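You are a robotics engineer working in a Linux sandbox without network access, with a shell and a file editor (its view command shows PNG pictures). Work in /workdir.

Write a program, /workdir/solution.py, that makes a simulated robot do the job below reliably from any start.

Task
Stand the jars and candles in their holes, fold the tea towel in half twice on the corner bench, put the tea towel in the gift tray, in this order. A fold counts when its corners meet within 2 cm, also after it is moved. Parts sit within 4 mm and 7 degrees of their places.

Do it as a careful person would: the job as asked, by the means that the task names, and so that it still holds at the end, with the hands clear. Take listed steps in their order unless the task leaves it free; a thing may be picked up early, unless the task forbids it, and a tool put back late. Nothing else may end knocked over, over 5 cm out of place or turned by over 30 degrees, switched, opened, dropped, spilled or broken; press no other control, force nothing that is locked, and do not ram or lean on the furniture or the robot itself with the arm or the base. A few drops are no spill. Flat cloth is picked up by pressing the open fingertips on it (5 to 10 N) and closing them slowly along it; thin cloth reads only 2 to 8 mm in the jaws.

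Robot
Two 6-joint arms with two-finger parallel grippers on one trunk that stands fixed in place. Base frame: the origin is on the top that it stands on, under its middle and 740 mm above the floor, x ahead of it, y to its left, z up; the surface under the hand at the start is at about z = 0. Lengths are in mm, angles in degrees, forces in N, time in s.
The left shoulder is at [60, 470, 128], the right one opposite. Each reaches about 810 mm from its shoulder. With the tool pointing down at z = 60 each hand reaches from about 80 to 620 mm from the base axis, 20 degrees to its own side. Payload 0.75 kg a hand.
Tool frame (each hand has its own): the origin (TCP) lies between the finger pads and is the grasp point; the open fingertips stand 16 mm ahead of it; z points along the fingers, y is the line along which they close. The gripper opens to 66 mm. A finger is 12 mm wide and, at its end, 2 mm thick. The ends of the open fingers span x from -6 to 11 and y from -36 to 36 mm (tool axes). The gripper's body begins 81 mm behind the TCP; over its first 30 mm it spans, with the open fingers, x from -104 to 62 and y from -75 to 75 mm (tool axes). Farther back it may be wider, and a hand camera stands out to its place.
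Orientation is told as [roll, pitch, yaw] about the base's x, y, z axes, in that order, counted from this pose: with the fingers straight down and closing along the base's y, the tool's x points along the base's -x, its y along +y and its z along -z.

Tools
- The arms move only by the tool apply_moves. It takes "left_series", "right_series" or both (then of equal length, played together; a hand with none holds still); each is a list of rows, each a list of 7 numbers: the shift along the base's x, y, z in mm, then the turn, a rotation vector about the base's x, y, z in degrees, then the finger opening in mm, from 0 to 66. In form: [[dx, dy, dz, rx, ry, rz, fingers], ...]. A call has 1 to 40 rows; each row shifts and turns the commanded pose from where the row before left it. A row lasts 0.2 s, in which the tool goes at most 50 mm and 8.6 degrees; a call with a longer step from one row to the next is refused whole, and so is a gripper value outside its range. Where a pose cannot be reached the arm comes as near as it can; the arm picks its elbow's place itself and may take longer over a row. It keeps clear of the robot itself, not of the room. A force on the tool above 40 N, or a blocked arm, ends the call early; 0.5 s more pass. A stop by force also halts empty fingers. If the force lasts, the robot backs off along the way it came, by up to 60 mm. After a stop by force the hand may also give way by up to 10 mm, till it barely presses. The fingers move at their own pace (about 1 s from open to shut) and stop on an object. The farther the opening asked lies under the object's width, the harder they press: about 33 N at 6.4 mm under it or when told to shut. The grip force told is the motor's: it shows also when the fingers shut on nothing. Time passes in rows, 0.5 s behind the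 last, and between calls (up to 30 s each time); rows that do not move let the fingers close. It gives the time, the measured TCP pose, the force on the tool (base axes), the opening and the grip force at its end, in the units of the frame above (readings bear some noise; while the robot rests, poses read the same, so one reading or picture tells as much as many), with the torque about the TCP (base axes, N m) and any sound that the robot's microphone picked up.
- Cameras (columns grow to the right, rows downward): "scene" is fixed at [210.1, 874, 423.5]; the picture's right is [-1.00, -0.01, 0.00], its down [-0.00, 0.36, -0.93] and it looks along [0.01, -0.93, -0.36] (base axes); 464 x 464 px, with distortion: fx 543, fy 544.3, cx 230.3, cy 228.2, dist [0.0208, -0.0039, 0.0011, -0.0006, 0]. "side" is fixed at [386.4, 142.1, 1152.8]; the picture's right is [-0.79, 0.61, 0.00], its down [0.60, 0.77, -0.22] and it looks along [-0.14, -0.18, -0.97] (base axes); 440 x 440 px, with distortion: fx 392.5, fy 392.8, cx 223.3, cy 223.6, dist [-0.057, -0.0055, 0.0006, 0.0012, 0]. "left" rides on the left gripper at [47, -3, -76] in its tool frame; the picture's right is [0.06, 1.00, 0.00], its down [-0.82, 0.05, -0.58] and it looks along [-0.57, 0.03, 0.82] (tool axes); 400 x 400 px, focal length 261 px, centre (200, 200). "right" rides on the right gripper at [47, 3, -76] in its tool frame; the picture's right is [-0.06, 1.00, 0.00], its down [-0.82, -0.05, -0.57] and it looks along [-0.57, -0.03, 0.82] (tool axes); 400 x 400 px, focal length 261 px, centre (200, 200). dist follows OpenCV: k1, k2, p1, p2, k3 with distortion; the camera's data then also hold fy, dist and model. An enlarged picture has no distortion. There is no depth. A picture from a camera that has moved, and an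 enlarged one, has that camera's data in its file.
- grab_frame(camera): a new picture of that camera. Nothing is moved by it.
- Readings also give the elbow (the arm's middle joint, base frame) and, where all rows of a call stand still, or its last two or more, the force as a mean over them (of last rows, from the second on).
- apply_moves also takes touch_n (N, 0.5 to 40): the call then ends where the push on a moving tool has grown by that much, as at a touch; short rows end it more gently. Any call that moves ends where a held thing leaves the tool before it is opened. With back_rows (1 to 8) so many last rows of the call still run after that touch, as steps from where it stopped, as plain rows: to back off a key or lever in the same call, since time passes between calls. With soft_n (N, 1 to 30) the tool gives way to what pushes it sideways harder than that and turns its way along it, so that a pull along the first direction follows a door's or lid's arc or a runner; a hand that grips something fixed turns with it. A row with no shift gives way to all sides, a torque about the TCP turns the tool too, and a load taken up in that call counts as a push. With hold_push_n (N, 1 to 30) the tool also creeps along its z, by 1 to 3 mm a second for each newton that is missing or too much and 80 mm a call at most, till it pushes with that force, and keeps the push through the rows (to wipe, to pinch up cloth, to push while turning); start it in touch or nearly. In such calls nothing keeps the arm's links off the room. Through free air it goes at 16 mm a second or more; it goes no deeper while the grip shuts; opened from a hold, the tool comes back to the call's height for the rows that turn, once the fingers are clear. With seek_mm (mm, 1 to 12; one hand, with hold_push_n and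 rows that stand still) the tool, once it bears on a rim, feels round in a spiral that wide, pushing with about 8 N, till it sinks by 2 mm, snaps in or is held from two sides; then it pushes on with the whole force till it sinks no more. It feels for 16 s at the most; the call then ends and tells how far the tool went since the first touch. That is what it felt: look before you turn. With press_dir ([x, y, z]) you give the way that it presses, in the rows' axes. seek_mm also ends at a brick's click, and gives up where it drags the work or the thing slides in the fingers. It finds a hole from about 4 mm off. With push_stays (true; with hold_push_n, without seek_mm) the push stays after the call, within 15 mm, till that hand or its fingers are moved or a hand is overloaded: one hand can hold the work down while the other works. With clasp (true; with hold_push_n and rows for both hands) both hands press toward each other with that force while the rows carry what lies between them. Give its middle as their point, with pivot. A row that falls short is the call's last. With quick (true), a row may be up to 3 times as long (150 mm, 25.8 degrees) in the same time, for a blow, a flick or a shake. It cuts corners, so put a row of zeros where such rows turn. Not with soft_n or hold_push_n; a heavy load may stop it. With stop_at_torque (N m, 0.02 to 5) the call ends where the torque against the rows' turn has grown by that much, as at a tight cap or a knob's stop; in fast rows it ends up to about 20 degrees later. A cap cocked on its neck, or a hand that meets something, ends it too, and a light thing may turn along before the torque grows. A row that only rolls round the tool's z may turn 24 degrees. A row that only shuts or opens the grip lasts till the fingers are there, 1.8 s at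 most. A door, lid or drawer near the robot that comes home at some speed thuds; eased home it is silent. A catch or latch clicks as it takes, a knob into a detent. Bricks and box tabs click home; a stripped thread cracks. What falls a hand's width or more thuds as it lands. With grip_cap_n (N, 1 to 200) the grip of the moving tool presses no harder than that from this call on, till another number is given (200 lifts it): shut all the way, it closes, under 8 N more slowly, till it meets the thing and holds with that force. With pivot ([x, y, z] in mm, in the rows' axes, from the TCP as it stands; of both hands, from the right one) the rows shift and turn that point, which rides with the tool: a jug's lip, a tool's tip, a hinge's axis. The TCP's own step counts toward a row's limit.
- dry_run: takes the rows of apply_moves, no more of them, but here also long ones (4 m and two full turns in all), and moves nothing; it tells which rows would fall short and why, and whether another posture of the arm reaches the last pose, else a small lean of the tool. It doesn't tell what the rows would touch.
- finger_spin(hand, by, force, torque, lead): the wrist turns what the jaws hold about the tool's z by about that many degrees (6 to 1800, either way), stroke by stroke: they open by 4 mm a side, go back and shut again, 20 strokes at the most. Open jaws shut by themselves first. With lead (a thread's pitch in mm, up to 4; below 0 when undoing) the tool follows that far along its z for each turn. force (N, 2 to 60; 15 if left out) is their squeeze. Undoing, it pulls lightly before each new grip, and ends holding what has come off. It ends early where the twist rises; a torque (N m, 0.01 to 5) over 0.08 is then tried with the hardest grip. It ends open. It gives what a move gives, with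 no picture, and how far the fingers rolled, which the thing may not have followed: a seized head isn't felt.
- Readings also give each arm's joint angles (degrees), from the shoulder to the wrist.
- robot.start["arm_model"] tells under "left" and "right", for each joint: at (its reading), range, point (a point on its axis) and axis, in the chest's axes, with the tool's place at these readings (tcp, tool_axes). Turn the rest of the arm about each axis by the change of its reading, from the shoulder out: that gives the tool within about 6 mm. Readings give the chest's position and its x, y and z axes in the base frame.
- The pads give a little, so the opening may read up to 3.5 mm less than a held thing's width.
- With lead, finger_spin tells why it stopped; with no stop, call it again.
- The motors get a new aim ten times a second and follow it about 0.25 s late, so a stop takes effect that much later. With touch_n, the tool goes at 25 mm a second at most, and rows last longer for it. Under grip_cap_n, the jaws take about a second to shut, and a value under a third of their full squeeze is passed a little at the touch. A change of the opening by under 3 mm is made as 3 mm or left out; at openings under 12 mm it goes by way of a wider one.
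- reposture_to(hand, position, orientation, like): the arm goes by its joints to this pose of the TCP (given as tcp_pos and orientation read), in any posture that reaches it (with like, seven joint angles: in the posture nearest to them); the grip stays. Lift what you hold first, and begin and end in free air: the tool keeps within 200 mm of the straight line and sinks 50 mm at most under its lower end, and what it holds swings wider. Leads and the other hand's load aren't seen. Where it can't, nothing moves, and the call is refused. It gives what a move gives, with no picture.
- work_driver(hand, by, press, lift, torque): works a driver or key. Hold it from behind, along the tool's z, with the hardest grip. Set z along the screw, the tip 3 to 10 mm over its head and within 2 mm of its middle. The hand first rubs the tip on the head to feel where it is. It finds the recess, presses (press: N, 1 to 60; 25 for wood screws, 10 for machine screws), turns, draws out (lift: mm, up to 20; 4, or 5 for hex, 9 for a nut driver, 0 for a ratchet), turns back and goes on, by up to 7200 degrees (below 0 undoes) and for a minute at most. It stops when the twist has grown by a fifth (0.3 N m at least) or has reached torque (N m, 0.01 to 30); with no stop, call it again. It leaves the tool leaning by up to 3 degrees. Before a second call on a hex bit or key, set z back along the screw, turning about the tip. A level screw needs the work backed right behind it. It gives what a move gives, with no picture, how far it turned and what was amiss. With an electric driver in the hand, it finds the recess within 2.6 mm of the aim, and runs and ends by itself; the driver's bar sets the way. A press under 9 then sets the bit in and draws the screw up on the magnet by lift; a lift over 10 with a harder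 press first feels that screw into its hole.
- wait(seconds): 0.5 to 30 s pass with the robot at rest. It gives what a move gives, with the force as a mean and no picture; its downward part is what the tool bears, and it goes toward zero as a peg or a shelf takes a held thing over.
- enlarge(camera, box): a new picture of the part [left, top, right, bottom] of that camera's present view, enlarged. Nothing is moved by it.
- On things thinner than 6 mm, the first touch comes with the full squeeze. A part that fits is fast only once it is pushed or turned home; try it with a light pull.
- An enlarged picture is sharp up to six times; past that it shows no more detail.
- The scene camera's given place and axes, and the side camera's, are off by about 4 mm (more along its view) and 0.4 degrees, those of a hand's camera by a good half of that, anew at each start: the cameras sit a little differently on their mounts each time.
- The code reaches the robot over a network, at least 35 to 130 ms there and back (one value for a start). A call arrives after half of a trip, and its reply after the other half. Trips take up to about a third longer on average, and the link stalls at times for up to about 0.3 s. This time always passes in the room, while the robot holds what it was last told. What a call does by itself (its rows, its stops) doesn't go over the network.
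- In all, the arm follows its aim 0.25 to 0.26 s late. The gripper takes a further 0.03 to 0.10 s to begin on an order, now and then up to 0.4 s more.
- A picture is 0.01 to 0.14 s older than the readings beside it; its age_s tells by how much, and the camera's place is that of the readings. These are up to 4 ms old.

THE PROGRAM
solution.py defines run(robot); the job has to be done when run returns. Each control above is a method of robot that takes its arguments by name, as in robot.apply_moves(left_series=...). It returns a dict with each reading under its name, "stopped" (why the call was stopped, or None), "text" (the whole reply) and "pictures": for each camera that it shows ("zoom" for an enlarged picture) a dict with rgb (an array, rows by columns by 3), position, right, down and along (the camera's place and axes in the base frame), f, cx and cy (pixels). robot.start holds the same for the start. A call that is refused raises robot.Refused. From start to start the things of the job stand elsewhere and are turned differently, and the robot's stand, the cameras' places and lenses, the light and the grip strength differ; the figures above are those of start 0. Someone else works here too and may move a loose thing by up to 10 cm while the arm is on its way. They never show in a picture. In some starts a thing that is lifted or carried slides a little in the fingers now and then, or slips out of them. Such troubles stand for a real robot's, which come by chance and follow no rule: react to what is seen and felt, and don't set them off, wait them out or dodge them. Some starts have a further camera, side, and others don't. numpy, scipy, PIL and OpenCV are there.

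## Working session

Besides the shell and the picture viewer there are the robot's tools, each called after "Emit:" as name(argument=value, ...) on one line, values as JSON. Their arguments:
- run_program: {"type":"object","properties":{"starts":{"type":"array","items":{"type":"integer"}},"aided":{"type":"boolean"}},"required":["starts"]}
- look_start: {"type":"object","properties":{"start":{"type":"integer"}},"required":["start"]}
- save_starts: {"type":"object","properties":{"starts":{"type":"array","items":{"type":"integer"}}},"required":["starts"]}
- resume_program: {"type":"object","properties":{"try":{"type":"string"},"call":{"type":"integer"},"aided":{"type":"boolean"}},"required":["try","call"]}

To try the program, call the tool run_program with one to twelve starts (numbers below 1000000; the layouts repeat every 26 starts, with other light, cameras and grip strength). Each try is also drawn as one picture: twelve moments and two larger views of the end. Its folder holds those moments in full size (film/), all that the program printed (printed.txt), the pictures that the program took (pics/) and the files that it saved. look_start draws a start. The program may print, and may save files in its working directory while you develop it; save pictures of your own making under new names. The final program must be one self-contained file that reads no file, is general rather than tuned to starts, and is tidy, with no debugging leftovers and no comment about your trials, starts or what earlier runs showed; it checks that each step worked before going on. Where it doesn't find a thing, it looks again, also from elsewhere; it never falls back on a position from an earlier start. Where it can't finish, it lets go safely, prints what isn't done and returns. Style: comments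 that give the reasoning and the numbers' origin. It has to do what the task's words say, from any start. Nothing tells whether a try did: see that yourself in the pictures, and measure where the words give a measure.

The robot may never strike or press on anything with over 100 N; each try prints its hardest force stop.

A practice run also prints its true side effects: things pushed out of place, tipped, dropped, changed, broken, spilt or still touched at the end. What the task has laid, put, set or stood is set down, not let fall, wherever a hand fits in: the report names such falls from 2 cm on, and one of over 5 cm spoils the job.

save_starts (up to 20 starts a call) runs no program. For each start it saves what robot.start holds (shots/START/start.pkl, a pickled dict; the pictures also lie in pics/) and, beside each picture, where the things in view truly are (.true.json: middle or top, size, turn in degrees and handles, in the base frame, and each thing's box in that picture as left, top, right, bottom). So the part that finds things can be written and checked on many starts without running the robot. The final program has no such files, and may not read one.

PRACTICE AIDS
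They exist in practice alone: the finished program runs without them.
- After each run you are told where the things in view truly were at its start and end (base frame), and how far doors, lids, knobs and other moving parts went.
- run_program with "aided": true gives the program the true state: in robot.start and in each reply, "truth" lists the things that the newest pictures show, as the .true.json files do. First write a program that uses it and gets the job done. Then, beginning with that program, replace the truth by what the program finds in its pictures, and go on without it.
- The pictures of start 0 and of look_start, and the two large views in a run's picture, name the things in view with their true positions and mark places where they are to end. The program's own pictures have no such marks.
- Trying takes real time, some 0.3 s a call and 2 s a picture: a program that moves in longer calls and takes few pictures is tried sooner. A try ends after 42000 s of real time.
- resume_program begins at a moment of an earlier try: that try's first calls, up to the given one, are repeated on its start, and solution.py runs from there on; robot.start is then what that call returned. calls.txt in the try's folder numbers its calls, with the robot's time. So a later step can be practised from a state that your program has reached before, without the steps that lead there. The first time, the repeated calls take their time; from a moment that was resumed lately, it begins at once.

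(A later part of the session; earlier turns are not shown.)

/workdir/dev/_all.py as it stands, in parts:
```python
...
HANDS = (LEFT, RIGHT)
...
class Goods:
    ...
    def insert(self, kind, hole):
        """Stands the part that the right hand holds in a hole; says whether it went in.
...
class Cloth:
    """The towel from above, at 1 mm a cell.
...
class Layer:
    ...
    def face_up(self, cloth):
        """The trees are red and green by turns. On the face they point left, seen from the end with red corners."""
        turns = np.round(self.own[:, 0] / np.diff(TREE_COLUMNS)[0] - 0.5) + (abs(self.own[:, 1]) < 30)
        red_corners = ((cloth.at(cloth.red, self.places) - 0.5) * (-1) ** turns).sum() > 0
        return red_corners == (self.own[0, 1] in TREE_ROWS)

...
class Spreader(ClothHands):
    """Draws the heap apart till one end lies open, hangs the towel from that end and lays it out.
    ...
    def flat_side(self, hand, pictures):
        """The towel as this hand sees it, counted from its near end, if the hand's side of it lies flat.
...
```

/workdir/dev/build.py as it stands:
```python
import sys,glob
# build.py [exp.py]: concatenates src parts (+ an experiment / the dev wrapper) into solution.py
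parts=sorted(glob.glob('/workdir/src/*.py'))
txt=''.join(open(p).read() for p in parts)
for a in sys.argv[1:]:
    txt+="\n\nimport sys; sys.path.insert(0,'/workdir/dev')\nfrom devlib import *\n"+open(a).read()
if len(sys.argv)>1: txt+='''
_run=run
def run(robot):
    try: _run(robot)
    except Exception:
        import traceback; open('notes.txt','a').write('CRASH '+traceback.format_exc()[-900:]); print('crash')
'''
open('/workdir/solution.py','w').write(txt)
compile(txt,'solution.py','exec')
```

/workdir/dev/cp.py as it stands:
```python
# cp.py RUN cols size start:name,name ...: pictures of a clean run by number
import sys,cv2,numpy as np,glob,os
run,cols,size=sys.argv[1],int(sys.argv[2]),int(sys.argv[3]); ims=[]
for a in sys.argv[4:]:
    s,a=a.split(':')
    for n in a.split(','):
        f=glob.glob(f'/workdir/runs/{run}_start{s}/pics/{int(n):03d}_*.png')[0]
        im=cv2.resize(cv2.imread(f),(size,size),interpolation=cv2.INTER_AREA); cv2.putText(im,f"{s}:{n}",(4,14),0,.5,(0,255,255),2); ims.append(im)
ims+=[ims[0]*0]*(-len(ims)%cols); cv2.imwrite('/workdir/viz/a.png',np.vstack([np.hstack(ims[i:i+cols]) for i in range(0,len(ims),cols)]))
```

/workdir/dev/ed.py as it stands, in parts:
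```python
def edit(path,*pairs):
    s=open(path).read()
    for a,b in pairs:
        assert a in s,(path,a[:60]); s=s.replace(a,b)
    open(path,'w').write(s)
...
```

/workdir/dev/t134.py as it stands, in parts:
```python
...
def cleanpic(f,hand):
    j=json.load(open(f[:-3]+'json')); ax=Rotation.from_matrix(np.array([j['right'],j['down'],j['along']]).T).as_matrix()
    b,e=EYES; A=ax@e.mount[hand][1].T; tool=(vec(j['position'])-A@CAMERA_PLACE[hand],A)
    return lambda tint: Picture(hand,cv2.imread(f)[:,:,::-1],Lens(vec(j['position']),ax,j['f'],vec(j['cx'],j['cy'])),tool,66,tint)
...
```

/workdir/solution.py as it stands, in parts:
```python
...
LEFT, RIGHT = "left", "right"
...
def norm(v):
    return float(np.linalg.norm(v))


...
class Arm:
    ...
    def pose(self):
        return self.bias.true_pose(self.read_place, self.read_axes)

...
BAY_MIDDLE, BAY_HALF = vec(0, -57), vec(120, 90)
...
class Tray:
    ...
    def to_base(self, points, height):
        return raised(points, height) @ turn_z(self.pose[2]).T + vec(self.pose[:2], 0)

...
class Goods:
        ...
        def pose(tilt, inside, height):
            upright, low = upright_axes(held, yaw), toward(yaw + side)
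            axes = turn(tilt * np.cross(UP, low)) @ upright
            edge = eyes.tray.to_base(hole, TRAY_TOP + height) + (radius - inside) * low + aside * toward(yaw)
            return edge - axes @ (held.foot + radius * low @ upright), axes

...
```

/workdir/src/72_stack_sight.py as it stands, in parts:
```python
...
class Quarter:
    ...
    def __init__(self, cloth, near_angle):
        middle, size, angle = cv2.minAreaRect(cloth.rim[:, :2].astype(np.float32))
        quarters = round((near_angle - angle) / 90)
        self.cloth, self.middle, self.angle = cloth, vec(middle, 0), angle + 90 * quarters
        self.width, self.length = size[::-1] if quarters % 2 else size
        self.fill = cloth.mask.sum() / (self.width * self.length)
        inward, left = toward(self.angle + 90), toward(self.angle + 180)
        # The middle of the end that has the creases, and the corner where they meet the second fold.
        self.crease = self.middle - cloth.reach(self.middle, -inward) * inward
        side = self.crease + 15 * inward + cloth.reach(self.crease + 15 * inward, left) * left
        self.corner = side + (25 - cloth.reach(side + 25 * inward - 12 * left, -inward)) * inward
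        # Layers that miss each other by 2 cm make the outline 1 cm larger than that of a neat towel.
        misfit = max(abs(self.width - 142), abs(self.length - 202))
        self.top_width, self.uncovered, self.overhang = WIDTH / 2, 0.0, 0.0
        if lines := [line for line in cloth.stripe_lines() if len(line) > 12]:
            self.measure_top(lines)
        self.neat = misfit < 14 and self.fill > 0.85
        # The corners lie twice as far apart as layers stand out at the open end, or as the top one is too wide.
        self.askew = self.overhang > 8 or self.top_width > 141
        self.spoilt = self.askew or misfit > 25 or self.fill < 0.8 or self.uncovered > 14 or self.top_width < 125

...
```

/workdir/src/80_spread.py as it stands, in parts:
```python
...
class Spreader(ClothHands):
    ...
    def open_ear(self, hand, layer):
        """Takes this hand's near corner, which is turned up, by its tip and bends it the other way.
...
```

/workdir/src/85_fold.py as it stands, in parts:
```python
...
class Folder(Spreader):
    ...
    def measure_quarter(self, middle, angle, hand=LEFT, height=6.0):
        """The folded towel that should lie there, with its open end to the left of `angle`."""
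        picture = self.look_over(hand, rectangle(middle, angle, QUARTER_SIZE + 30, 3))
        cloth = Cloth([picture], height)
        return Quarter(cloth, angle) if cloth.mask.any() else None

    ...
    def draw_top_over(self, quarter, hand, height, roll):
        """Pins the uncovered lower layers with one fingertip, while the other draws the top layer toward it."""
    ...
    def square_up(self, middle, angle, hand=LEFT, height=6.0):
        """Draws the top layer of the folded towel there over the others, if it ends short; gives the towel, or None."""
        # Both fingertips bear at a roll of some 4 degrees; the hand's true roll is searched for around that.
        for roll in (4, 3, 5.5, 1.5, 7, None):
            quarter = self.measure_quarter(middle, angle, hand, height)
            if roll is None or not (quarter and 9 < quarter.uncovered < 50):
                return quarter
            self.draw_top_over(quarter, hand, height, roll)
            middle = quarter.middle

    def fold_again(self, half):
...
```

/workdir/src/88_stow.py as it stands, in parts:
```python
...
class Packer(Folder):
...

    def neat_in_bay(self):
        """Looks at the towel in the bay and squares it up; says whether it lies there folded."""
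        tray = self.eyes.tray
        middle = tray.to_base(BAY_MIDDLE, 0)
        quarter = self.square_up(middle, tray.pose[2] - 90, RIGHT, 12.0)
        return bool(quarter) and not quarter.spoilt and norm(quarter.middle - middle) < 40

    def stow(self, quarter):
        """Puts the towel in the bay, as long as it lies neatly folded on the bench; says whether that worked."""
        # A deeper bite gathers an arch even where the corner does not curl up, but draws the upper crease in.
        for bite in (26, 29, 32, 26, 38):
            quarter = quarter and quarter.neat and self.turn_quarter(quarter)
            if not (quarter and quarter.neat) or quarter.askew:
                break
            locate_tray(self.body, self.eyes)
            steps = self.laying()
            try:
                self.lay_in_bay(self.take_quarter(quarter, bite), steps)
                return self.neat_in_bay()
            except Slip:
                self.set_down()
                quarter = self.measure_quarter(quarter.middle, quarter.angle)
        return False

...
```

```bash
cd /workdir && sed -n 215,235p src/80_spread.py; grep -n "def shift_from" -A22 src/70_cloth_sight.py; grep -n "def reach" -A8 src/70_cloth_sight.py; grep -n "TREE_COLUMNS\b.*=\|STRIPE_INSET.*=\|^LENGTH\|^TIP\|FINGER_BALLS =" src/*.py; grep -n "def tool_axes" -A8 src/10_core.py; grep -n "def tip_at" -A4 src/*.py; cat exp/base.py exp/k7.py exp/n2.py
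```

```text
        stopped = self.body.follow({hand: [poses[hand] for poses in steps] for hand in steps[0]}, **options)
        if holding and (stopped or self.empty(holding)
                        or any(norm(self.body.arm[hand].place - pose[0]) > 30 for hand, pose in steps[-1].items())):
            raise Slip

    def set_down(self):
        """Lets go of the towel; if it hangs from a hand, that lays it along the lane first."""
        arms, holding = self.body.arm, self.holding()
        if holding and (middle := np.mean([self.tip(hand) for hand in holding], axis=0))[2] > 60:
            if len(holding) < 2:
                self.body.park([OTHER[holding[0]]], opening=66)
            ways = [self.in_lane(-100, 0, middle[2]) - middle, self.in_lane(100, 0, 15) - middle]
            self.body.follow({hand: [within_reach(hand, arms[hand].place + way, arms[hand].axes) for way in ways]
                              for hand in holding}, speed=120)
        self.let_go([hand for hand in HANDS if hand in holding or self.tip(hand)[2] < 100] or HANDS)


# ---------------------------------------------------------------- spreading the towel out

def end_pairs(corners, outward):
    """Pairs of open corners that belong to one end, the left hand's first; the best toward `outward` first."""
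113:    def shift_from(self, earlier, place, within=16):
114-        """How far the print around that place lies beside where an earlier view has it; None if it does not match.
115-
116-        Unlike the finding of trees, this works on rippled cloth too."""
117-        def window(mask, half):
118-            return cv2.getRectSubPix(blur(mask, 1.0), (2 * half + 1,) * 2, tuple(self.plan.cell(place)))
119-
120-        nearness = np.exp(-(np.mgrid[-100:101, -100:101] ** 2).sum(0) / 90 ** 2).astype(np.float32)
121-        weight, ink = nearness * window(shrink(self.seen, 3), 100), window(self.ink, 100)
122-        misfits = cv2.matchTemplate(window(earlier.ink, 100 + within), ink, cv2.TM_SQDIFF, mask=weight)
123-        misfit, _, best, _ = cv2.minMaxLoc(misfits)
124-        # A true match leaves a misfit of 0.1 to 0.4 of the print, a false one 0.85 or more.
125-        return vec(within - vec(best), 0) if misfit < 0.7 * ((weight * ink) ** 2).sum() else None
126-
127-    def stripes(self):
128-        """The red that has smooth sides, as a tree has not, or is longer than a tree."""
129-        found = np.zeros_like(self.red)
130-        for piece in pieces(self.red, 150):
131-            cells = np.argwhere(piece).astype(np.float32)
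132-            _, sides, _ = cv2.minAreaRect(cells)
133-            thick = distance_to(~piece).max()
134-            if max(sides) > 58 or (max(sides) > 26 and thick < 8 and len(cells) > 1.45 * thick * max(sides)):
135-                found |= piece
182:    def reach(self, start, way):
183-        """How far the cloth goes on from `start`."""
184-        on_cloth = self.at(self.mask, start + np.arange(0, 150, 0.5)[:, None] * way) > 0.5
185-        return 0.5 * np.cumprod(on_cloth).sum()
186-
187-    def corners(self):
188-        """The ends of those stripes that have their hem open beside them and run out at the outline."""
189-        found = []
190-        for whole, order, side in product(self.stripe_lines(), (1, -1), (1, -1)):
src/10_core.py:159:FINGER_BALLS = np.array([[4, 1, 8, 9], [2, 10, -15, 17], [-2, 17, -42, 25]], float)
src/52_tray_move.py:12:TIP = vec(3.7, 0, FINGERTIP)
src/70_cloth_sight.py:7:LENGTH, WIDTH = 390.0, 270.0
src/70_cloth_sight.py:8:STRIPE_INSET, STRIPE_WIDTH = 18.6, 10.0
src/70_cloth_sight.py:9:TREE_COLUMNS, TREE_ROWS = 32.5 + 65.0 * np.arange(6), -68.5 + 66.0 * np.arange(3)
src/80_spread.py:415:                    and TREE_COLUMNS[2] <= layer.own[:, 0].max() <= TREE_COLUMNS[-1]):
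82:def tool_axes(yaw, lean=0.0):
83-    """Tool axes with the hand camera facing `yaw` and the fingers leaning that way by `lean`.
84-
85-    The lean is about the closing line, so both fingertips stay at one height."""
86-    return turn_z(yaw) @ turn_y(-lean) @ FINGERS_DOWN
87-
88-
89-# ---------------------------------------------------------------- arm kinematics
90-
src/52_tray_move.py:15:def tip_at(place, axes):
src/52_tray_move.py-16-    return vec(place) - axes @ TIP, axes
src/52_tray_move.py-17-
src/52_tray_move.py-18-
src/52_tray_move.py-19-def lifted(pose, by):
def startno(): return int(os.getcwd().split('start')[-1])
def setup(robot,cal=None):
    global S,b,e,L,R
    S=Spy(robot); b=Body(S); L,R=b.arm[LEFT],b.arm[RIGHT]
    if cal is None:
        e=Eyes(b); survey_arms(b,e); save_cal(); return
    st=pickle.load(open('/workdir/shots/0/start.pkl','rb'))
    e=Eyes.__new__(Eyes); e.body,e.robot=b,S; e.survey=Survey(b); _f=type('F',(),{'start':st}); e.room=Eyes(Body(_f)).room
    e.mount,e.tint,e.survey.covariance,tp,terms=pickle.load(open(f'/workdir/runs/{cal}_start{startno()}/cal.pkl','rb'))[:5]
    e.survey.tray=Tray(tp); S.start=dict(S.start); S.start['pictures']={h:st['pictures'][h] for h in HANDS}
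    for h in HANDS: b.arm[h].bias.terms=terms[h]
    save_cal()
def save_cal():
    pickle.dump((e.mount,e.tint,e.survey.covariance,e.tray.pose,{h:b.arm[h].bias.terms for h in HANDS}),open(f'cal.pkl','wb'))
def keep(pic):
    pickle.dump(dict(hand=pic.hand,lens=(pic.lens.place,pic.lens.axes,pic.lens.focal,pic.lens.centre),tool=pic.tool,opening=b.arm[pic.hand].opening,tint=pic.tint,truth=S.truth),open(f'k{S.np:03d}.pkl','wb')); pic.n=S.np; return pic
_look=Eyes.look
Eyes.look=lambda self,*a,**k: keep(_look(self,*a,**k))
def note(*a):
    with open('notes.txt','a') as f: print(f'#{S.n} t{S.clock:.0f}',*a,file=f)
def truth_line():
    try: C=S.corners()
    except Exception: return ''
    return ' '.join('(%d,%d,%d)'%tuple(c) for c in C)+' gaps '+str([int(norm(C[i]-C[j])) for i,j in((0,1),(3,2),(0,3),(1,2),(0,2),(1,3))])
_clook=ClothHands.look
def clook(self,*a,**k):
    c=_clook(self,*a,**k); note('LOOK',[p.n for p in c.pictures],truth_line()); return c
ClothHands.look=clook
def short(v):
    if isinstance(v,dict): return '{'+', '.join(f'{str(k)[0]}:{short(x)}' for k,x in v.items())+'}'
    if isinstance(v,(list,tuple)): return '['+short(v[0])+('..' if len(v)>2 else ',')+short(v[-1])+']' if len(v)>1 else '['+''.join(map(short,v))+']'
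    if isinstance(v,np.ndarray): return '' if v.ndim>1 else '('+','.join('%.0f'%x for x in v)+')' if v.ndim else '%.1f'%v
    if isinstance(v,float): return '%.1f'%v
    if isinstance(v,Corner): return f'C{v.side}{short(v.at(0))}L{v.length:.0f}'
    if isinstance(v,Half): return 'Half'+short(v.middle)+'a%.0f n%d miss%.0f off%.1f c%.0f/%.0f'%(v.top.angle,len(v.top.own),v.miss,v.offset,v.crease[1],v.crease[-1])
    if isinstance(v,Part): return v.kind+short(v.middle)+('L%.0f'%heading(v.axis) if v.lying else '')
    if isinstance(v,Layer): return f'Layer{short(v.origin)}a{v.angle:.1f}n{len(v.own)}s{v.shear:.1f}'
    return str(v) if isinstance(v,(int,str,bool,np.bool_,type(None))) else type(v).__name__
def spy(cls,*names):
    for name in names:
        def make(f,name=name):
            def g(self,*a,**k):
                r=f(self,*a,**k); note(name,*map(short,a),'->',short(r),'open',L.opening,R.opening); return r
            return g
        setattr(cls,name,make(getattr(cls,name)))
_apply=Body.apply
def apply_(self,*a,**k):
    r=_apply(self,*a,**k)
    if r and 'as was asked' not in r: note('STOP',r[:90])
    if 'out of reach' in self.reply['text']: note('REACH',[l for l in self.reply['text'].split('\n') if 'out of reach' in l][0][:5],[l for l in self.reply['text'].split('\n') if 'out of reach' in l][0].split('(',1)[-1][:70])
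    return r
Body.apply=apply_
_mh=Folder.measure_half
def mh(self,*a):
    r=_mh(self,*a); note('HALF',[S.np],short(r),truth_line()); return r
Folder.measure_half=mh
spy(Goods,'stand_up','wick_up','inspect')
spy(Packer,'take_quarter'); spy(Folder,'stretch','fold_across','fold_over','draw_top_over'); spy(Spreader,'hang_by_edge','hang_out','widen','pull_apart','shake_out','open_ear'); spy(ClothHands,'set_down')
_ss=ClothHands.shifts_seen
def ss(self,*a):
    r=_ss(self,*a); note('sight',[S.np],'->',short(r),'open',truth_line()); return r
ClothHands.shifts_seen=ss
_fl=Spreader.flat_layers
def fl(self,c):
    y=_fl(self,c)
    if y: note('FLAT',short(y),'up' if y[LEFT].face_up(c) else 'down','ears',[int(v.ear) for v in y.values()]); keep_site()
    return y
Spreader.flat_layers=fl
def slip_init(self,*a):
    import traceback; note('SLIP',[f.name for f in traceback.extract_stack()[-5:-1] if f.name not in('g',)],L.opening,R.opening)
Slip.__init__=slip_init
_mq=Folder.measure_quarter
def mq(self,*a):
    r=_mq(self,*a); note('QUARTER',[S.np],r and (short(r.middle),int(r.angle),int(r.width),int(r.length),float(round(r.fill,2))),r and 'top%d over%.1f unc%d'%(r.top_width,r.overhang,r.uncovered),truth_line()); return r
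Folder.measure_quarter=mq
_bw=Site.best_ways
def bw(self,*a):
    r=_bw(self,*a)
    if r[1]>0.5: note('SHORT',list(a[0]),'%.0f'%r[1],[(int(joint_margin(h,*p[0])),int(min(self.room(h,q,a[1]) for q in p))) for h,p in r[0].items()])
    return r
Site.best_ways=bw
def keep_site(): save_cal(); pickle.dump(t.site.from_board,open('site.pkl','wb'))
def begin(robot,cal):
    global t,g
    setup(robot,cal); t=Packer(b,e); g=Goods(b,e,t.site)
    t.site.from_board=pickle.load(open(f'/workdir/runs/{cal}_start{startno()}/site.pkl','rb')); t.site.board=t.site.from_board<0; t.choose_lane(); keep_site()
_ji=Job.__init__
def ji(self,robot):
    global b,e,t,g,L,R
    _ji(self,robot); b,e,t,g=self.body,self.eyes,self.towel,self.goods; L,R=b.arm[LEFT],b.arm[RIGHT]
Job.__init__=ji
_mr=Job.make_room
def mr(self): _mr(self); note('ROOM',self.tray_home,e.tray.pose,'board %d'%t.site.board_edge); keep_site()
Job.make_room=mr
_fs=Packer.fold_and_stow
def fs(self): note('PARTS DONE'); keep_site(); return _fs(self)
Packer.fold_and_stow=fs
def trouble_init(self,*a): Exception.__init__(self,*a); note('TROUBLE',*a)
Trouble.__init__=trouble_init
real_run=run
def whole(robot,parts=True):
    global S
    S=Spy(robot)
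    if not parts: Goods.stand_all=lambda self:None
    real_run(S); import resource; note('END',resource.getrusage(0).ru_maxrss//1000,'MB')
def last_seen(run,call):
    import re
    l=[x for x in open(f'/workdir/runs/{run}_start{startno()}/notes.txt') if ('QUARTER' in x or ' HALF ' in x) and int(x.split()[0][1:])<=call][-1]
    m=re.search(r"\((-?\d+),(-?\d+),0\)(?:', |a)(-?\d+)",l); return 'QUARTER' in l,vec(float(m.group(1)),float(m.group(2)),0),float(m.group(3))
def variant():
    import json
    q=json.load(open('/workdir/exp/queue.json')); json.dump(q[1:],open('/workdir/exp/queue.json','w')); note('VARIANT',q[0]); return q[0]
def run(robot): whole(robot,False)
class Enough(BaseException): pass
_sv=Spreader.survey
_t0=[1e9]
def sv(self):
    if S.clock>_t0[0]+260: raise Enough
    return _sv(self)
Spreader.survey=sv
_nb=Packer.neat_in_bay
def nb(self):
    note('INBAY',_nb(self)); _t0[0]=S.clock; return False
Packer.neat_in_bay=nb
_tq=Packer.turn_quarter
def tq(self,q):
    q=_tq(self,q)
    if q and (startno()==127 or q.askew): q.askew=True; _t0[0]=S.clock
    return q
Packer.turn_quarter=tq
_us=Folder.unshear
def us(self,l):
    if _t0[0]<1e9: raise Enough
    return _us(self,l)
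Folder.unshear=us
spy(ClothHands,'take_up'); spy(Spreader,'take_out')
def run(robot):
    try: whole(robot,False)
    except Enough: note('ABORT')
```

```bash
cd /workdir && sed -n 205,320p src/70_cloth_sight.py; sed -n 395,508p src/80_spread.py
```

```text
class Corner:
    """A corner with its stripe, which lies open from `start` to `length` mm from the towel's end.

    `side` is 1 if the towel lies to the left of that stripe, else -1."""

    def __init__(self, line, start, side, square):
        self.line, self.start, self.side, self.square = line, start, side, square
        self.run = start + vec(0, np.cumsum(np.linalg.norm(np.diff(line, axis=0), axis=1)))
        self.length = self.run[-1]
        self.merit = min(self.length - start, 110) - 0.5 * start + 30 * square

    def on_line(self, u):
        return vec([np.interp(u, self.run, column) for column in self.line.T])

    def way(self, u=0.0):
        u = min(max(u, self.start + 15), self.length - 15)
        return unit(self.on_line(u + 15) - self.on_line(u - 15))

    def at(self, u, inward=0.0):
        way = self.way(u)
        return self.on_line(u) + min(u - self.start, 0) * way + inward * self.side * np.cross(UP, way)


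def open_corners(cloth):
    """The corners that either hand sees; raised cloth hides some of them from the other one."""
    found = [corner for hand in HANDS for corner in Cloth(cloth.pictures, favoured=hand).corners()]
    found.sort(key=lambda corner: -corner.merit)
    return [corner for i, corner in enumerate(found)
            if all(norm(corner.at(0) - better.at(0)) > 25 or corner.side != better.side for better in found[:i])]


class Layer:
    """A flat stretch of the towel in its own measures: u from one end, v from its middle line."""

    def __init__(self, own, places):
        self.own, self.places = own, places
        a, b = own - own.mean(0), (places - places.mean(0))[:, :2]
        self.angle = heading(((a * b).sum(), (a[:, 0] * b[:, 1] - a[:, 1] * b[:, 0]).sum()))
        self.u, self.v = toward(self.angle), toward(self.angle + 90)
        # The weave shears by a few degrees; that is allowed for as far as the trees tell of it.
        rigid = np.array([self.u, self.v])
        self.weave = rigid + np.linalg.solve(a.T @ a + 2000 * np.eye(2), a.T @ (raised(b, 0) - a @ rigid))
        self.origin = places.mean(0) - own.mean(0) @ self.weave
        self.misfit = places - self.origin - own @ self.weave
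        self.shear = wrap(heading(self.weave[0]) - heading(self.weave[1]) + 90)
        # How much of a corner at u = 0 is missing from the outline, once that has been measured.
        self.ear = 0.0

    def counted_from(self, u):
        return Layer(self.own - [u, 0], self.places)

    def face_up(self, cloth):
        """The trees are red and green by turns. On the face they point left, seen from the end with red corners."""
        turns = np.round(self.own[:, 0] / np.diff(TREE_COLUMNS)[0] - 0.5) + (abs(self.own[:, 1]) < 30)
        red_corners = ((cloth.at(cloth.red, self.places) - 0.5) * (-1) ** turns).sum() > 0
        return red_corners == (self.own[0, 1] in TREE_ROWS)

    def shift_at(self, place, trees, within):
        """How far the layer has moved at that place, by these trees as seen anew; None if none is its own."""
        pairs = [(old, new - old, wrap(2 * (angle - heading(self.weave[1]))) / 2)
                 for new, angle in trees for old in self.places if norm(new - old) < within]
        if not pairs:
            return None
        olds, shifts, turns = map(np.array, zip(*pairs))
        weights = (np.linalg.norm(olds - place, axis=1) + 30) ** -3
        weights /= weights.sum()
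        levers = olds - weights @ olds
        # A tree's heading tells as much about a turn as its place does on a lever of 25 mm.
        moments = np.cross(levers, shifts)[:, 2] + 25 ** 2 * np.radians(turns)
        turned = weights @ moments / (weights @ (levers ** 2).sum(1) + 25 ** 2)
        return weights @ shifts + turned * np.cross(UP, place - weights @ olds)

    def at(self, u, v):
        """Where that point of the cloth lies, going mostly by the trees nearest to it."""
        own = np.stack(np.broadcast_arrays(u, v), -1)
        weights = (((own[..., None, :] - self.own) ** 2).sum(-1) + 30 ** 2) ** -2.0
        return self.origin + own @ self.weave + weights @ self.misfit / weights.sum(-1)[..., None]


def top_layer(cloth, way):
    """The largest set of trees that stand as printed, as a layer whose u runs most nearly along `way`.

    Its first column is taken for the towel's first."""
    trees = cloth.trees()
    places = np.array([place for place, _ in trees])
    pitch = vec(np.diff(TREE_COLUMNS)[0], np.diff(TREE_ROWS)[0])
    best = []
    for first, (_, angle) in enumerate(trees):
        alike = np.array([abs(wrap(other - angle)) < 15 for _, other in trees])
        grid, across = {first: np.zeros(2)}, angle
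        # Grown from tree to neighbouring tree, so that a slight bend does not add up.
        for _ in range(6):
            for known, new in product(list(grid), np.flatnonzero(alike)):
                step = (places[new] - places[known]) @ np.array([toward(across - 90), toward(across)]).T
                cells = np.round(step / pitch)
                if new not in grid and abs(cells).max() == 1 and norm(step - cells * pitch) < 6 + 2 * (len(grid) < 2):
                    grid[new] = grid[known] + cells
            if len(grid) > 1:
                across = Layer(np.array(list(grid.values())) * pitch, places[list(grid)]).angle + 90
        best = max(best, list(grid.items()), key=len)
    if len(best) < 2:
        return None
    cells, places = np.array([cell for _, cell in best]), places[[index for index, _ in best]]
    cells -= cells.min(0)
    if cells[:, 1].max() > 2:
        return None

    def stripes_shown(layer):
        return sum(cloth.at(cloth.red, layer.at(np.arange(10, 180, 5), side * (WIDTH / 2 - STRIPE_INSET))).mean()
                   for side in (1, -1))

    sign = np.sign(Layer(cells * pitch, places).u @ way)
    us = TREE_COLUMNS[0] + (sign * cells[:, 0] - (sign * cells[:, 0]).min()) * pitch[0]
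    return max((Layer(np.c_[us, sign * TREE_ROWS[cells[:, 1].astype(int) + row]], places)
                for row in range(3 - int(cells[:, 1].max()))), key=stripes_shown)
            if self.lay_anew(corner - 48 * outward, outward, 230):
                return True
        return self.shake_out(cloth)

    def flat_side(self, hand, pictures):
        """The towel as this hand sees it, counted from its near end, if the hand's side of it lies flat.

        The far end may be folded over, as long as that leaves the middle free for a pinch."""
        cloth, side = Cloth([picture for picture in pictures if picture.hand == hand]), SIDE[hand]
        found = top_layer(cloth, toward(self.lane_angle))
        if found is None or len(found.own) < 6 or abs(wrap(found.angle - self.lane_angle)) > 18:
            return None
        # A wavy hem may keep the first column of trees from being found.
        for layer in (found, found.counted_from(TREE_COLUMNS[0] - TREE_COLUMNS[1])):
            ends = [cloth.reach(layer.at(20, side * v), -layer.u) - 20 for v in (32, 100)]
            length = 230 + cloth.reach(layer.at(230, side * 100), layer.u)
            us = np.arange(20, 221, 5)
            hem = cloth.at(cloth.mask, layer.at(us, side * (WIDTH / 2 - 8)))
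            stripe = cloth.at(grow(cloth.red, 2), layer.at(us, side * (WIDTH / 2 - STRIPE_INSET)))
            if (np.abs(ends).max() < 11 and length > 290 and min(hem.mean(), stripe.mean()) > 0.88
                    and TREE_COLUMNS[2] <= layer.own[:, 0].max() <= TREE_COLUMNS[-1]):
                to_corner = cloth.reach(layer.at(25, side * (WIDTH / 2 - 25)), unit(side * layer.v - layer.u))
                layer.ear = 25 * np.sqrt(2) - to_corner
                return layer
        return None

    def flat_layers(self, cloth):
        """The flat towel as each hand sees it, or None."""
        layers = {hand: self.flat_side(hand, cloth.pictures) for hand in HANDS}
        return layers if all(layers.values()) else None

    def open_ear(self, hand, layer):
        """Takes this hand's near corner, which is turned up, by its tip and bends it the other way.

        Merely pressed flat, it would spring up again. Says whether there was a tip to take."""
        side, body = SIDE[hand], self.body
        corner, inward = on_bench(layer.at(0, side * WIDTH / 2)), unit(layer.u - side * layer.v)
        # A dog-ear stands on a line 14 mm in from the corner. The tip is carried in over the towel,
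        # pointing backward, so that the cloth leaves the jaws in a sharp bend.
        steps = [(corner + along * inward + height * UP, roll) for along, height, roll in (
            (14, 50, 0), (14, 7, 0), (40, 50, 20), (100, 65, 50),
            (155, 30, 50), (100, 65, 50), (35, 45, 50), (8, 18, 50))]
        ways = [(abs(lean), [tipped(hand, place, heading(inward), roll, [lean], 0, facing) for place, roll in steps])
                for lean in range(-20, 21, 10) for facing in (1, -1)]
        paths, short = self.site.best_ways({hand: ways}, 44)
        if short > 4:
            return False
        above, grip, *bend = paths[hand]
        body.travel({hand: above, OTHER[hand]: parked(OTHER[hand])}, opening=PINCH, height=100)
        body.settle({hand: grip}, speed=60)
        body.fingers([hand], [0, 0])
        if held := body.arm[hand].opening > 0.6:
            body.follow({hand: bend}, speed=80)
        body.fingers([hand], [24])
        body.move(hand, body.arm[hand].place + 60 * UP - 15 * inward)
        return held

    def choose_lane(self):
        self.lane_middle, self.lane_angle = self.site.lane()

    def survey(self):
        cloth = self.look()
        self.choose_lane()
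        return cloth

    def clear_tray(self):
        """Draws the towel off the tray's holes if it lies on or near them; gives it as last seen."""
        for _ in range(5):
            cloth = self.survey()
            holes = np.array([self.eyes.tray.to_base(at, 0) for _, at in HOLES])
            if cloth.distance(holes).min() > 42:
                return cloth
            to_holes = unit(holes[cloth.distance(holes).argmin()] - cloth.middle)
            if not self.first_drag([{LEFT: self.track(self.press_spot(cloth, toward(90)), self.far_left())},
                                    {RIGHT: self.track(self.press_spot(cloth, to_holes), self.in_lane(0, 10))}]):
                self.shake_out(cloth)
        raise Trouble("the tea towel cannot be taken off the tray")

    def spread(self):
        """Works on the towel till it lies flat in the lane, face up; gives its layers.

        A corner that the heap has bent under would stay so in the folds. Hung from its near end,
        the towel turns over, end for end; that corner then stands up and can be mended."""
        far_end_bent, widened, hangs, edge_hangs, flats, mends = False, False, 0, 0, 0, 0
        remedies = cycle((self.pull_apart, self.pull_apart, self.shake_out))
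        for _ in range(45):
            cloth = self.survey()
            if self.eyes.tray.distance(cloth.middle) < 0 and self.take_out(cloth):
                continue
            layers = self.flat_layers(cloth)
            face_down = layers and not layers[LEFT].face_up(cloth)
            if face_down:
                hand = max(HANDS, key=lambda hand: layers[hand].ear)
                mends += 1
                if layers[hand].ear > 3.5 * mends and mends < 4 and self.open_ear(hand, layers[hand]):
                    continue
            elif layers:
                flats += 1
                if flats > 3 or not far_end_bent and all(layer.ear < 18 for layer in layers.values()):
                    return layers
            # The end by which the towel has hung lies at the far side, folded over.
            corners, outward = open_corners(cloth), toward(0) * (-0.3 if self.has_hung else 0.05)
            hangs = 0 if layers else hangs
            pairs = end_pairs(corners, outward) if cloth.span > 290 and hangs < 3 else []
            narrow = pairs and norm(pairs[0][0].at(40) - pairs[0][1].at(40)) < 150
            if widened := narrow and not widened and self.widen(pairs[0]):
                continue
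            if hung := next(filter(self.hang_out, pairs[:2]), None):
                far_end_bent, hangs, mends = not face_down and not all(corner.square for corner in hung), hangs + 1, 0
            elif edge_hangs < 2 and self.hang_by_edge(cloth):
                hangs, edge_hangs = 0, edge_hangs + 1
            elif next(remedies)(cloth):
                hangs = edge_hangs = 0
        raise Trouble("the tea towel cannot be spread out")
```

```bash
cd /workdir; for d in runs/1[4-6][0-9]_start*; do [ -f $d/notes.txt ] || continue; e=$(grep "FLAT.* up " $d/notes.txt | sed 's/.*ears//' | tr '\n' ' '); q=$(grep QUARTER $d/notes.txt | tail -1 | sed 's/.*gaps//'); [ -n "$q" ] && echo "$(basename $d) $e -> $q"; done | awk '/\[(([7-9]|[12][0-9]), -?[0-9]+|-?[0-9]+, ([7-9]|[12][0-9]))\].*->/'
```

```text
146_start52  [7, 2]  [2, 3]  ->  [4, 6, 9, 4, 6, 5]
146_start61  [18, 4]  [2, 3]  [0, -1]  ->  [6, 12, 13, 7, 5, 6]
146_start62  [8, 1]  [2, 6]  [1, -2]  ->  [4, 13, 9, 6, 6, 8]
146_start72  [7, 2]  [1, 4]  [1, 3]  [1, 4]  [0, 3]  ->  [5, 11, 8, 8, 6, 7]
146_start75  [16, 3]  [16, 3]  ->  [11, 11, 19, 11, 16, 15]
148_start79  [9, 1]  [5, 2]  [3, 1]  ->  [4, 7, 7, 5, 4, 10]
148_start80  [8, 3]  [1, 2]  [1, 2]  [1, 4]  [1, 5]  ->  [4, 9, 12, 3, 5, 11]
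148_start82  [6, 8]  [3, 2]  [1, -1]  ->  [7, 26, 17, 18, 14, 17]
148_start83  [7, -2]  [1, 0]  [2, -1]  ->  [3, 11, 10, 6, 5, 8]
148_start85  [7, 0]  [3, 1]  [2, -1]  ->  [2, 9, 5, 8, 8, 5]
154_start90  [8, 3]  [3, 4]  ->  [3, 10, 13, 3, 5, 10]
154_start91  [7, 1]  [2, 4]  [3, -2]  ->  [4, 30, 26, 7, 7, 23]
154_start96  [7, 4]  [5, 4]  [1, 18]  [1, 5]  [2, 4]  ->  [7, 22, 21, 10, 9, 17]
162_start100  [8, 0]  [3, 3]  ->  [8, 12, 8, 17, 10, 7]
162_start104  [8, 3]  [2, 4]  ->  [4, 14, 13, 5, 5, 9]
162_start105  [8, 2]  [3, 2]  [3, -3]  ->  [3, 7, 13, 4, 6, 12]
162_start107  [8, 0]  [2, 1]  [1, 0]  [2, -2]  ->  [2, 10, 4, 12, 10, 4]
162_start99  [7, 0]  [3, 1]  ->  [5, 10, 15, 16, 19, 10]
165_start111  [7, 2]  [3, 0]  [22, 3]  [20, -1]  ->  [4, 12, 14, 4, 7, 11]
165_start125  [8, 1]  [4, 0]  ->  [4, 14, 11, 4, 7, 10]
165_start126  [7, 4]  [5, 3]  [3, 3]  [1, 0]  ->  [4, 4, 22, 24, 22, 23]
166_start119  [6, 5]  [3, 3]  [1, -2]  [2, 7]  [1, 1]  ->  [35, 10, 33, 7, 37, 11]
166_start125  [8, 0]  [3, -2]  [0, 0]  ->  [2, 18, 17, 4, 6, 15]
166_start127  [8, 2]  [3, 2]  ->  [5, 13, 13, 5, 5, 8]
```

```bash
cd /workdir && cat > dev/t151.py <<'E'
# ears of all flat views in clean runs
import sys; sys.path.insert(0,'/workdir/dev')
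from t134 import *
for d in sorted(sum((glob.glob(f'/workdir/runs/{r}_start*') for r in sys.argv[1:]),[])):
    zs=[int(f.split('/')[-1][:3]) for f in sorted(glob.glob(d+'/pics/*_zoom.png'))]
    tint={h:cleanpic(sorted(glob.glob(d+f'/pics/*_{h}.png'))[1],h)(None).tint for h in HANDS}
    sp=Spreader.__new__(Spreader); sp.lane_angle=0.0; out=[]
    for n in zs:
        if n<200 or n+1 not in zs: continue
        ps=[cleanpic(d+f'/pics/{n+i:03d}_zoom.png',h)(tint[h]) for i,h in enumerate(HANDS)]
        ls=[sp.flat_side(h,ps) for h in HANDS]
        if all(ls): out.append('%d%s[%.0f %.0f]'%(n,'U' if ls[0].face_up(Cloth(ps[:1])) else 'D',ls[0].ear,ls[1].ear))
    print(d.split('/')[-1],*out,flush=True)
E
timeout 550 python3 dev/t151.py 167 168; python3 dev/cp.py 168 4 360 147:439,455,471,487 148:329,341,357,371
```

```text
167_start131 370U[6 2] 387D[-1 2] 403U[5 3] 415U[3 2] 572D[2 4] 593U[2 4] 606U[1 3]
167_start132 399U[7 1] 415D[2 4] 427D[3 -1] 443U[4 5] 470U[2 -1] 483U[3 -4]
167_start133 449U[7 1] 465D[-0 7] 478D[0 4] 494U[1 1] 508U[1 0]
167_start134 365U[4 5] 381D[-1 11] 393D[-2 1] 409U[1 5] 423U[1 4] 826D[0 5] 847U[15 6] 860U[14 4]
167_start135 392U[9 3] 440D[-1 17] 454D[1 5] 470U[1 2] 482U[1 -0]
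167_start136 360U[7 -1] 374U[4 -2]
167_start137 402U[7 4] 417U[3 3]
167_start138 355U[5 0] 369U[3 1] 382U[3 1]
167_start139 381U[19 2] 397D[2 13] 409D[2 -0] 425U[2 5] 438U[3 -1]
167_start140 409U[8 -0] 421U[5 -1] 435U[4 -1]
168_start141 387U[6 1] 403D[-1 27] 415D[-1 0] 431U[2 2] 445U[2 -3]
168_start142 433U[10 2] 449D[3 6] 461D[3 3] 477U[4 7] 489U[3 -0]
168_start143 388U[6 3] 404D[1 29] 417D[1 1] 433U[5 5] 446U[4 -1]
168_start144 406U[6 -2] 420U[3 -2] 435U[5 -4]
168_start145 365U[8 7] 381D[2 17] 393D[1 4] 409U[2 6] 422U[1 -1]
168_start146 380U[7 5] 396D[-0 9] 408D[-0 1] 424U[4 7] 438U[2 7]
168_start147 471U[21 1] 487D[2 14] 508U[17 2] 521U[13 2]
168_start148 357U[9 5] 370U[6 5]
168_start149 362U[5 1] 378D[-2 5] 394U[1 7] 407U[0 -1]
168_start150 353U[9 3] 369D[1 19] 381D[3 1] 397U[1 6] 411U[0 5]
```

View /workdir/viz/a.png

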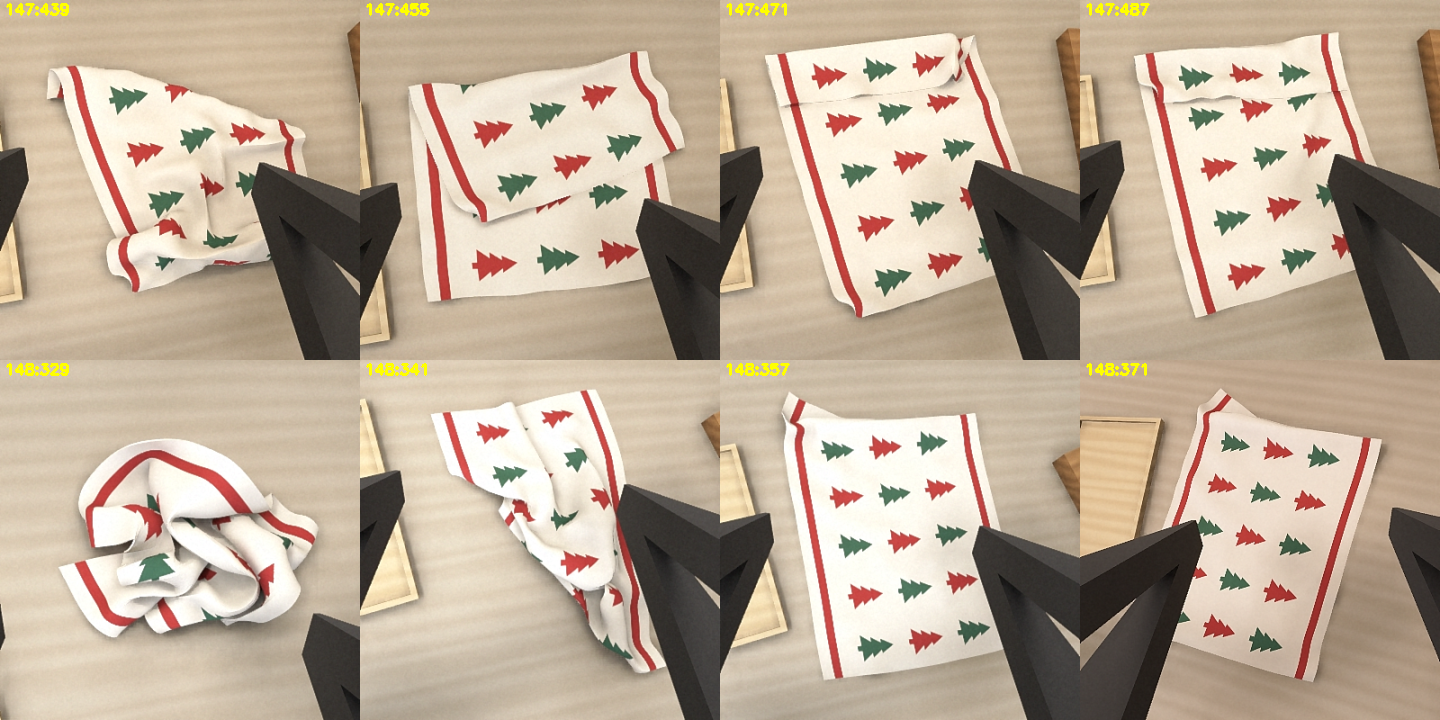

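```bash
cd /workdir && cat > /tmp/e1.py <<'E'
import sys; sys.path.insert(0,'/workdir/dev')
from ed import *
edit('src/80_spread.py',
('''            if face_down:
                hand = max(HANDS, key=lambda hand: layers[hand].ear)
                mends += 1
                if layers[hand].ear > 3.5 * mends and mends < 4 and self.open_ear(hand, layers[hand]):
                    continue
            elif layers:
''','''            if layers:
                hand, mends = max(HANDS, key=lambda hand: layers[hand].ear), mends + 1
                # Face up, a hem that is still wavy from the heap takes up to 10 mm off a sound corner.
                least = 3.5 * mends if face_down else 12
                if layers[hand].ear > least and mends < 4 and self.open_ear(hand, layers[hand]):
                    continue
            if layers and not face_down:
'''))
edit('src/85_fold.py',
('''        for roll in (4, 3, 5.5, 1.5, 7, None):
            quarter = self.measure_quarter(middle, angle, hand, height)
            if roll is None or not (quarter and 9 < quarter.uncovered < 50):
                return quarter
            self.draw_top_over(quarter, hand, height, roll)
            middle = quarter.middle
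''','''        quarter, least = self.measure_quarter(middle, angle, hand, height), 7.5
        for roll in (4, 3, 5.5, 1.5, 7):
            if not (quarter and least < quarter.uncovered < 50):
                break
            self.draw_top_over(quarter, hand, height, roll)
            quarter, least = self.measure_quarter(quarter.middle, angle, hand, height), 10
        return quarter
'''),
('''        # Both fingertips bear at a roll of some 4 degrees; the hand's true roll is searched for around that.
        quarter, least = self.measure_quarter(middle, angle, hand, height), 7.5
''','''        # A fingertip needs a strip of 7.5 mm to stand on; after a first try, 10 mm are let pass.
        quarter, least = self.measure_quarter(middle, angle, hand, height), 7.5
        # Both fingertips bear at a roll of some 4 degrees; the hand's true roll is searched for around that.
'''))
edit('src/72_stack_sight.py',
('''        self.neat = misfit < 14 and self.fill > 0.85
''','''        self.folded, self.neat = misfit < 25 and self.fill > 0.8, misfit < 14 and self.fill > 0.85
'''),
('''self.askew or misfit > 25 or self.fill < 0.8 or self.uncovered''','''self.askew or not self.folded or self.uncovered'''))
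edit('src/88_stow.py',
('''    def neat_in_bay(self):
        """Looks at the towel in the bay and squares it up; says whether it lies there folded."""
        tray = self.eyes.tray
        middle = tray.to_base(BAY_MIDDLE, 0)
        quarter = self.square_up(middle, tray.pose[2] - 90, RIGHT, 12.0)
        return bool(quarter) and not quarter.spoilt and norm(quarter.middle - middle) < 40
''','''    def neat_in_bay(self, just_laid=False):
        """Says whether the towel lies folded in the bay. If `just_laid`, it is squared up and judged layer by layer."""
        tray = self.eyes.tray
        middle = tray.to_base(BAY_MIDDLE, 0)
        quarter = (self.square_up if just_laid else self.measure_quarter)(middle, tray.pose[2] - 90, RIGHT, 12.0)
        if not quarter or norm(quarter.middle - middle) > 40:
            return False
        return not quarter.spoilt if just_laid else quarter.folded
'''),
('return self.neat_in_bay()','return self.neat_in_bay(just_laid=True)'))
E
python3 /tmp/e1.py && python3 dev/build.py && python3 dev/lint.py; awk 'length>120' solution.py; diff -r src src_bak_167 | head -90; cp -r src src_bak_169
```

```text
unused ['__init__']
unused local in_hand {'self'}
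unused local shifts_seen {'self'}
diff -r src/72_stack_sight.py src_bak_167/72_stack_sight.py
61c61
<         self.folded, self.neat = misfit < 25 and self.fill > 0.8, misfit < 14 and self.fill > 0.85
---
>         self.neat = misfit < 14 and self.fill > 0.85
64c64
<         self.spoilt = self.askew or not self.folded or self.uncovered > 14 or self.top_width < 125
---
>         self.spoilt = self.askew or misfit > 25 or self.fill < 0.8 or self.uncovered > 14 or self.top_width < 125
diff -r src/80_spread.py src_bak_167/80_spread.py
486,490c486,489
<             if layers:
<                 hand, mends = max(HANDS, key=lambda hand: layers[hand].ear), mends + 1
<                 # Face up, a hem that is still wavy from the heap takes up to 10 mm off a sound corner.
<                 least = 3.5 * mends if face_down else 12
<                 if layers[hand].ear > least and mends < 4 and self.open_ear(hand, layers[hand]):
---
>             if face_down:
>                 hand = max(HANDS, key=lambda hand: layers[hand].ear)
>                 mends += 1
>                 if layers[hand].ear > 3.5 * mends and mends < 4 and self.open_ear(hand, layers[hand]):
492c491
<             if layers and not face_down:
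---
>             elif layers:
diff -r src/85_fold.py src_bak_167/85_fold.py
248,249d247
<         # A fingertip needs a strip of 7.5 mm to stand on; after a first try, 10 mm are let pass.
<         quarter, least = self.measure_quarter(middle, angle, hand, height), 7.5
251,253c249,252
<         for roll in (4, 3, 5.5, 1.5, 7):
<             if not (quarter and least < quarter.uncovered < 50):
<                 break
---
>         for roll in (4, 3, 5.5, 1.5, 7, None):
>             quarter = self.measure_quarter(middle, angle, hand, height)
>             if roll is None or not (quarter and 9 < quarter.uncovered < 50):
>                 return quarter
255,256c254
<             quarter, least = self.measure_quarter(quarter.middle, angle, hand, height), 10
<         return quarter
---
>             middle = quarter.middle
diff -r src/88_stow.py src_bak_167/88_stow.py
137,138c137,138
<     def neat_in_bay(self, just_laid=False):
<         """Says whether the towel lies folded in the bay. If `just_laid`, it is squared up and judged layer by layer."""
---
>     def neat_in_bay(self):
>         """Looks at the towel in the bay and squares it up; says whether it lies there folded."""
141,144c141,142
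<         quarter = (self.square_up if just_laid else self.measure_quarter)(middle, tray.pose[2] - 90, RIGHT, 12.0)
<         if not quarter or norm(quarter.middle - middle) > 40:
<             return False
<         return not quarter.spoilt if just_laid else quarter.folded
---
>         quarter = self.square_up(middle, tray.pose[2] - 90, RIGHT, 12.0)
>         return bool(quarter) and not quarter.spoilt and norm(quarter.middle - middle) < 40
157c155
<                 return self.neat_in_bay(just_laid=True)
---
>                 return self.neat_in_bay()
```

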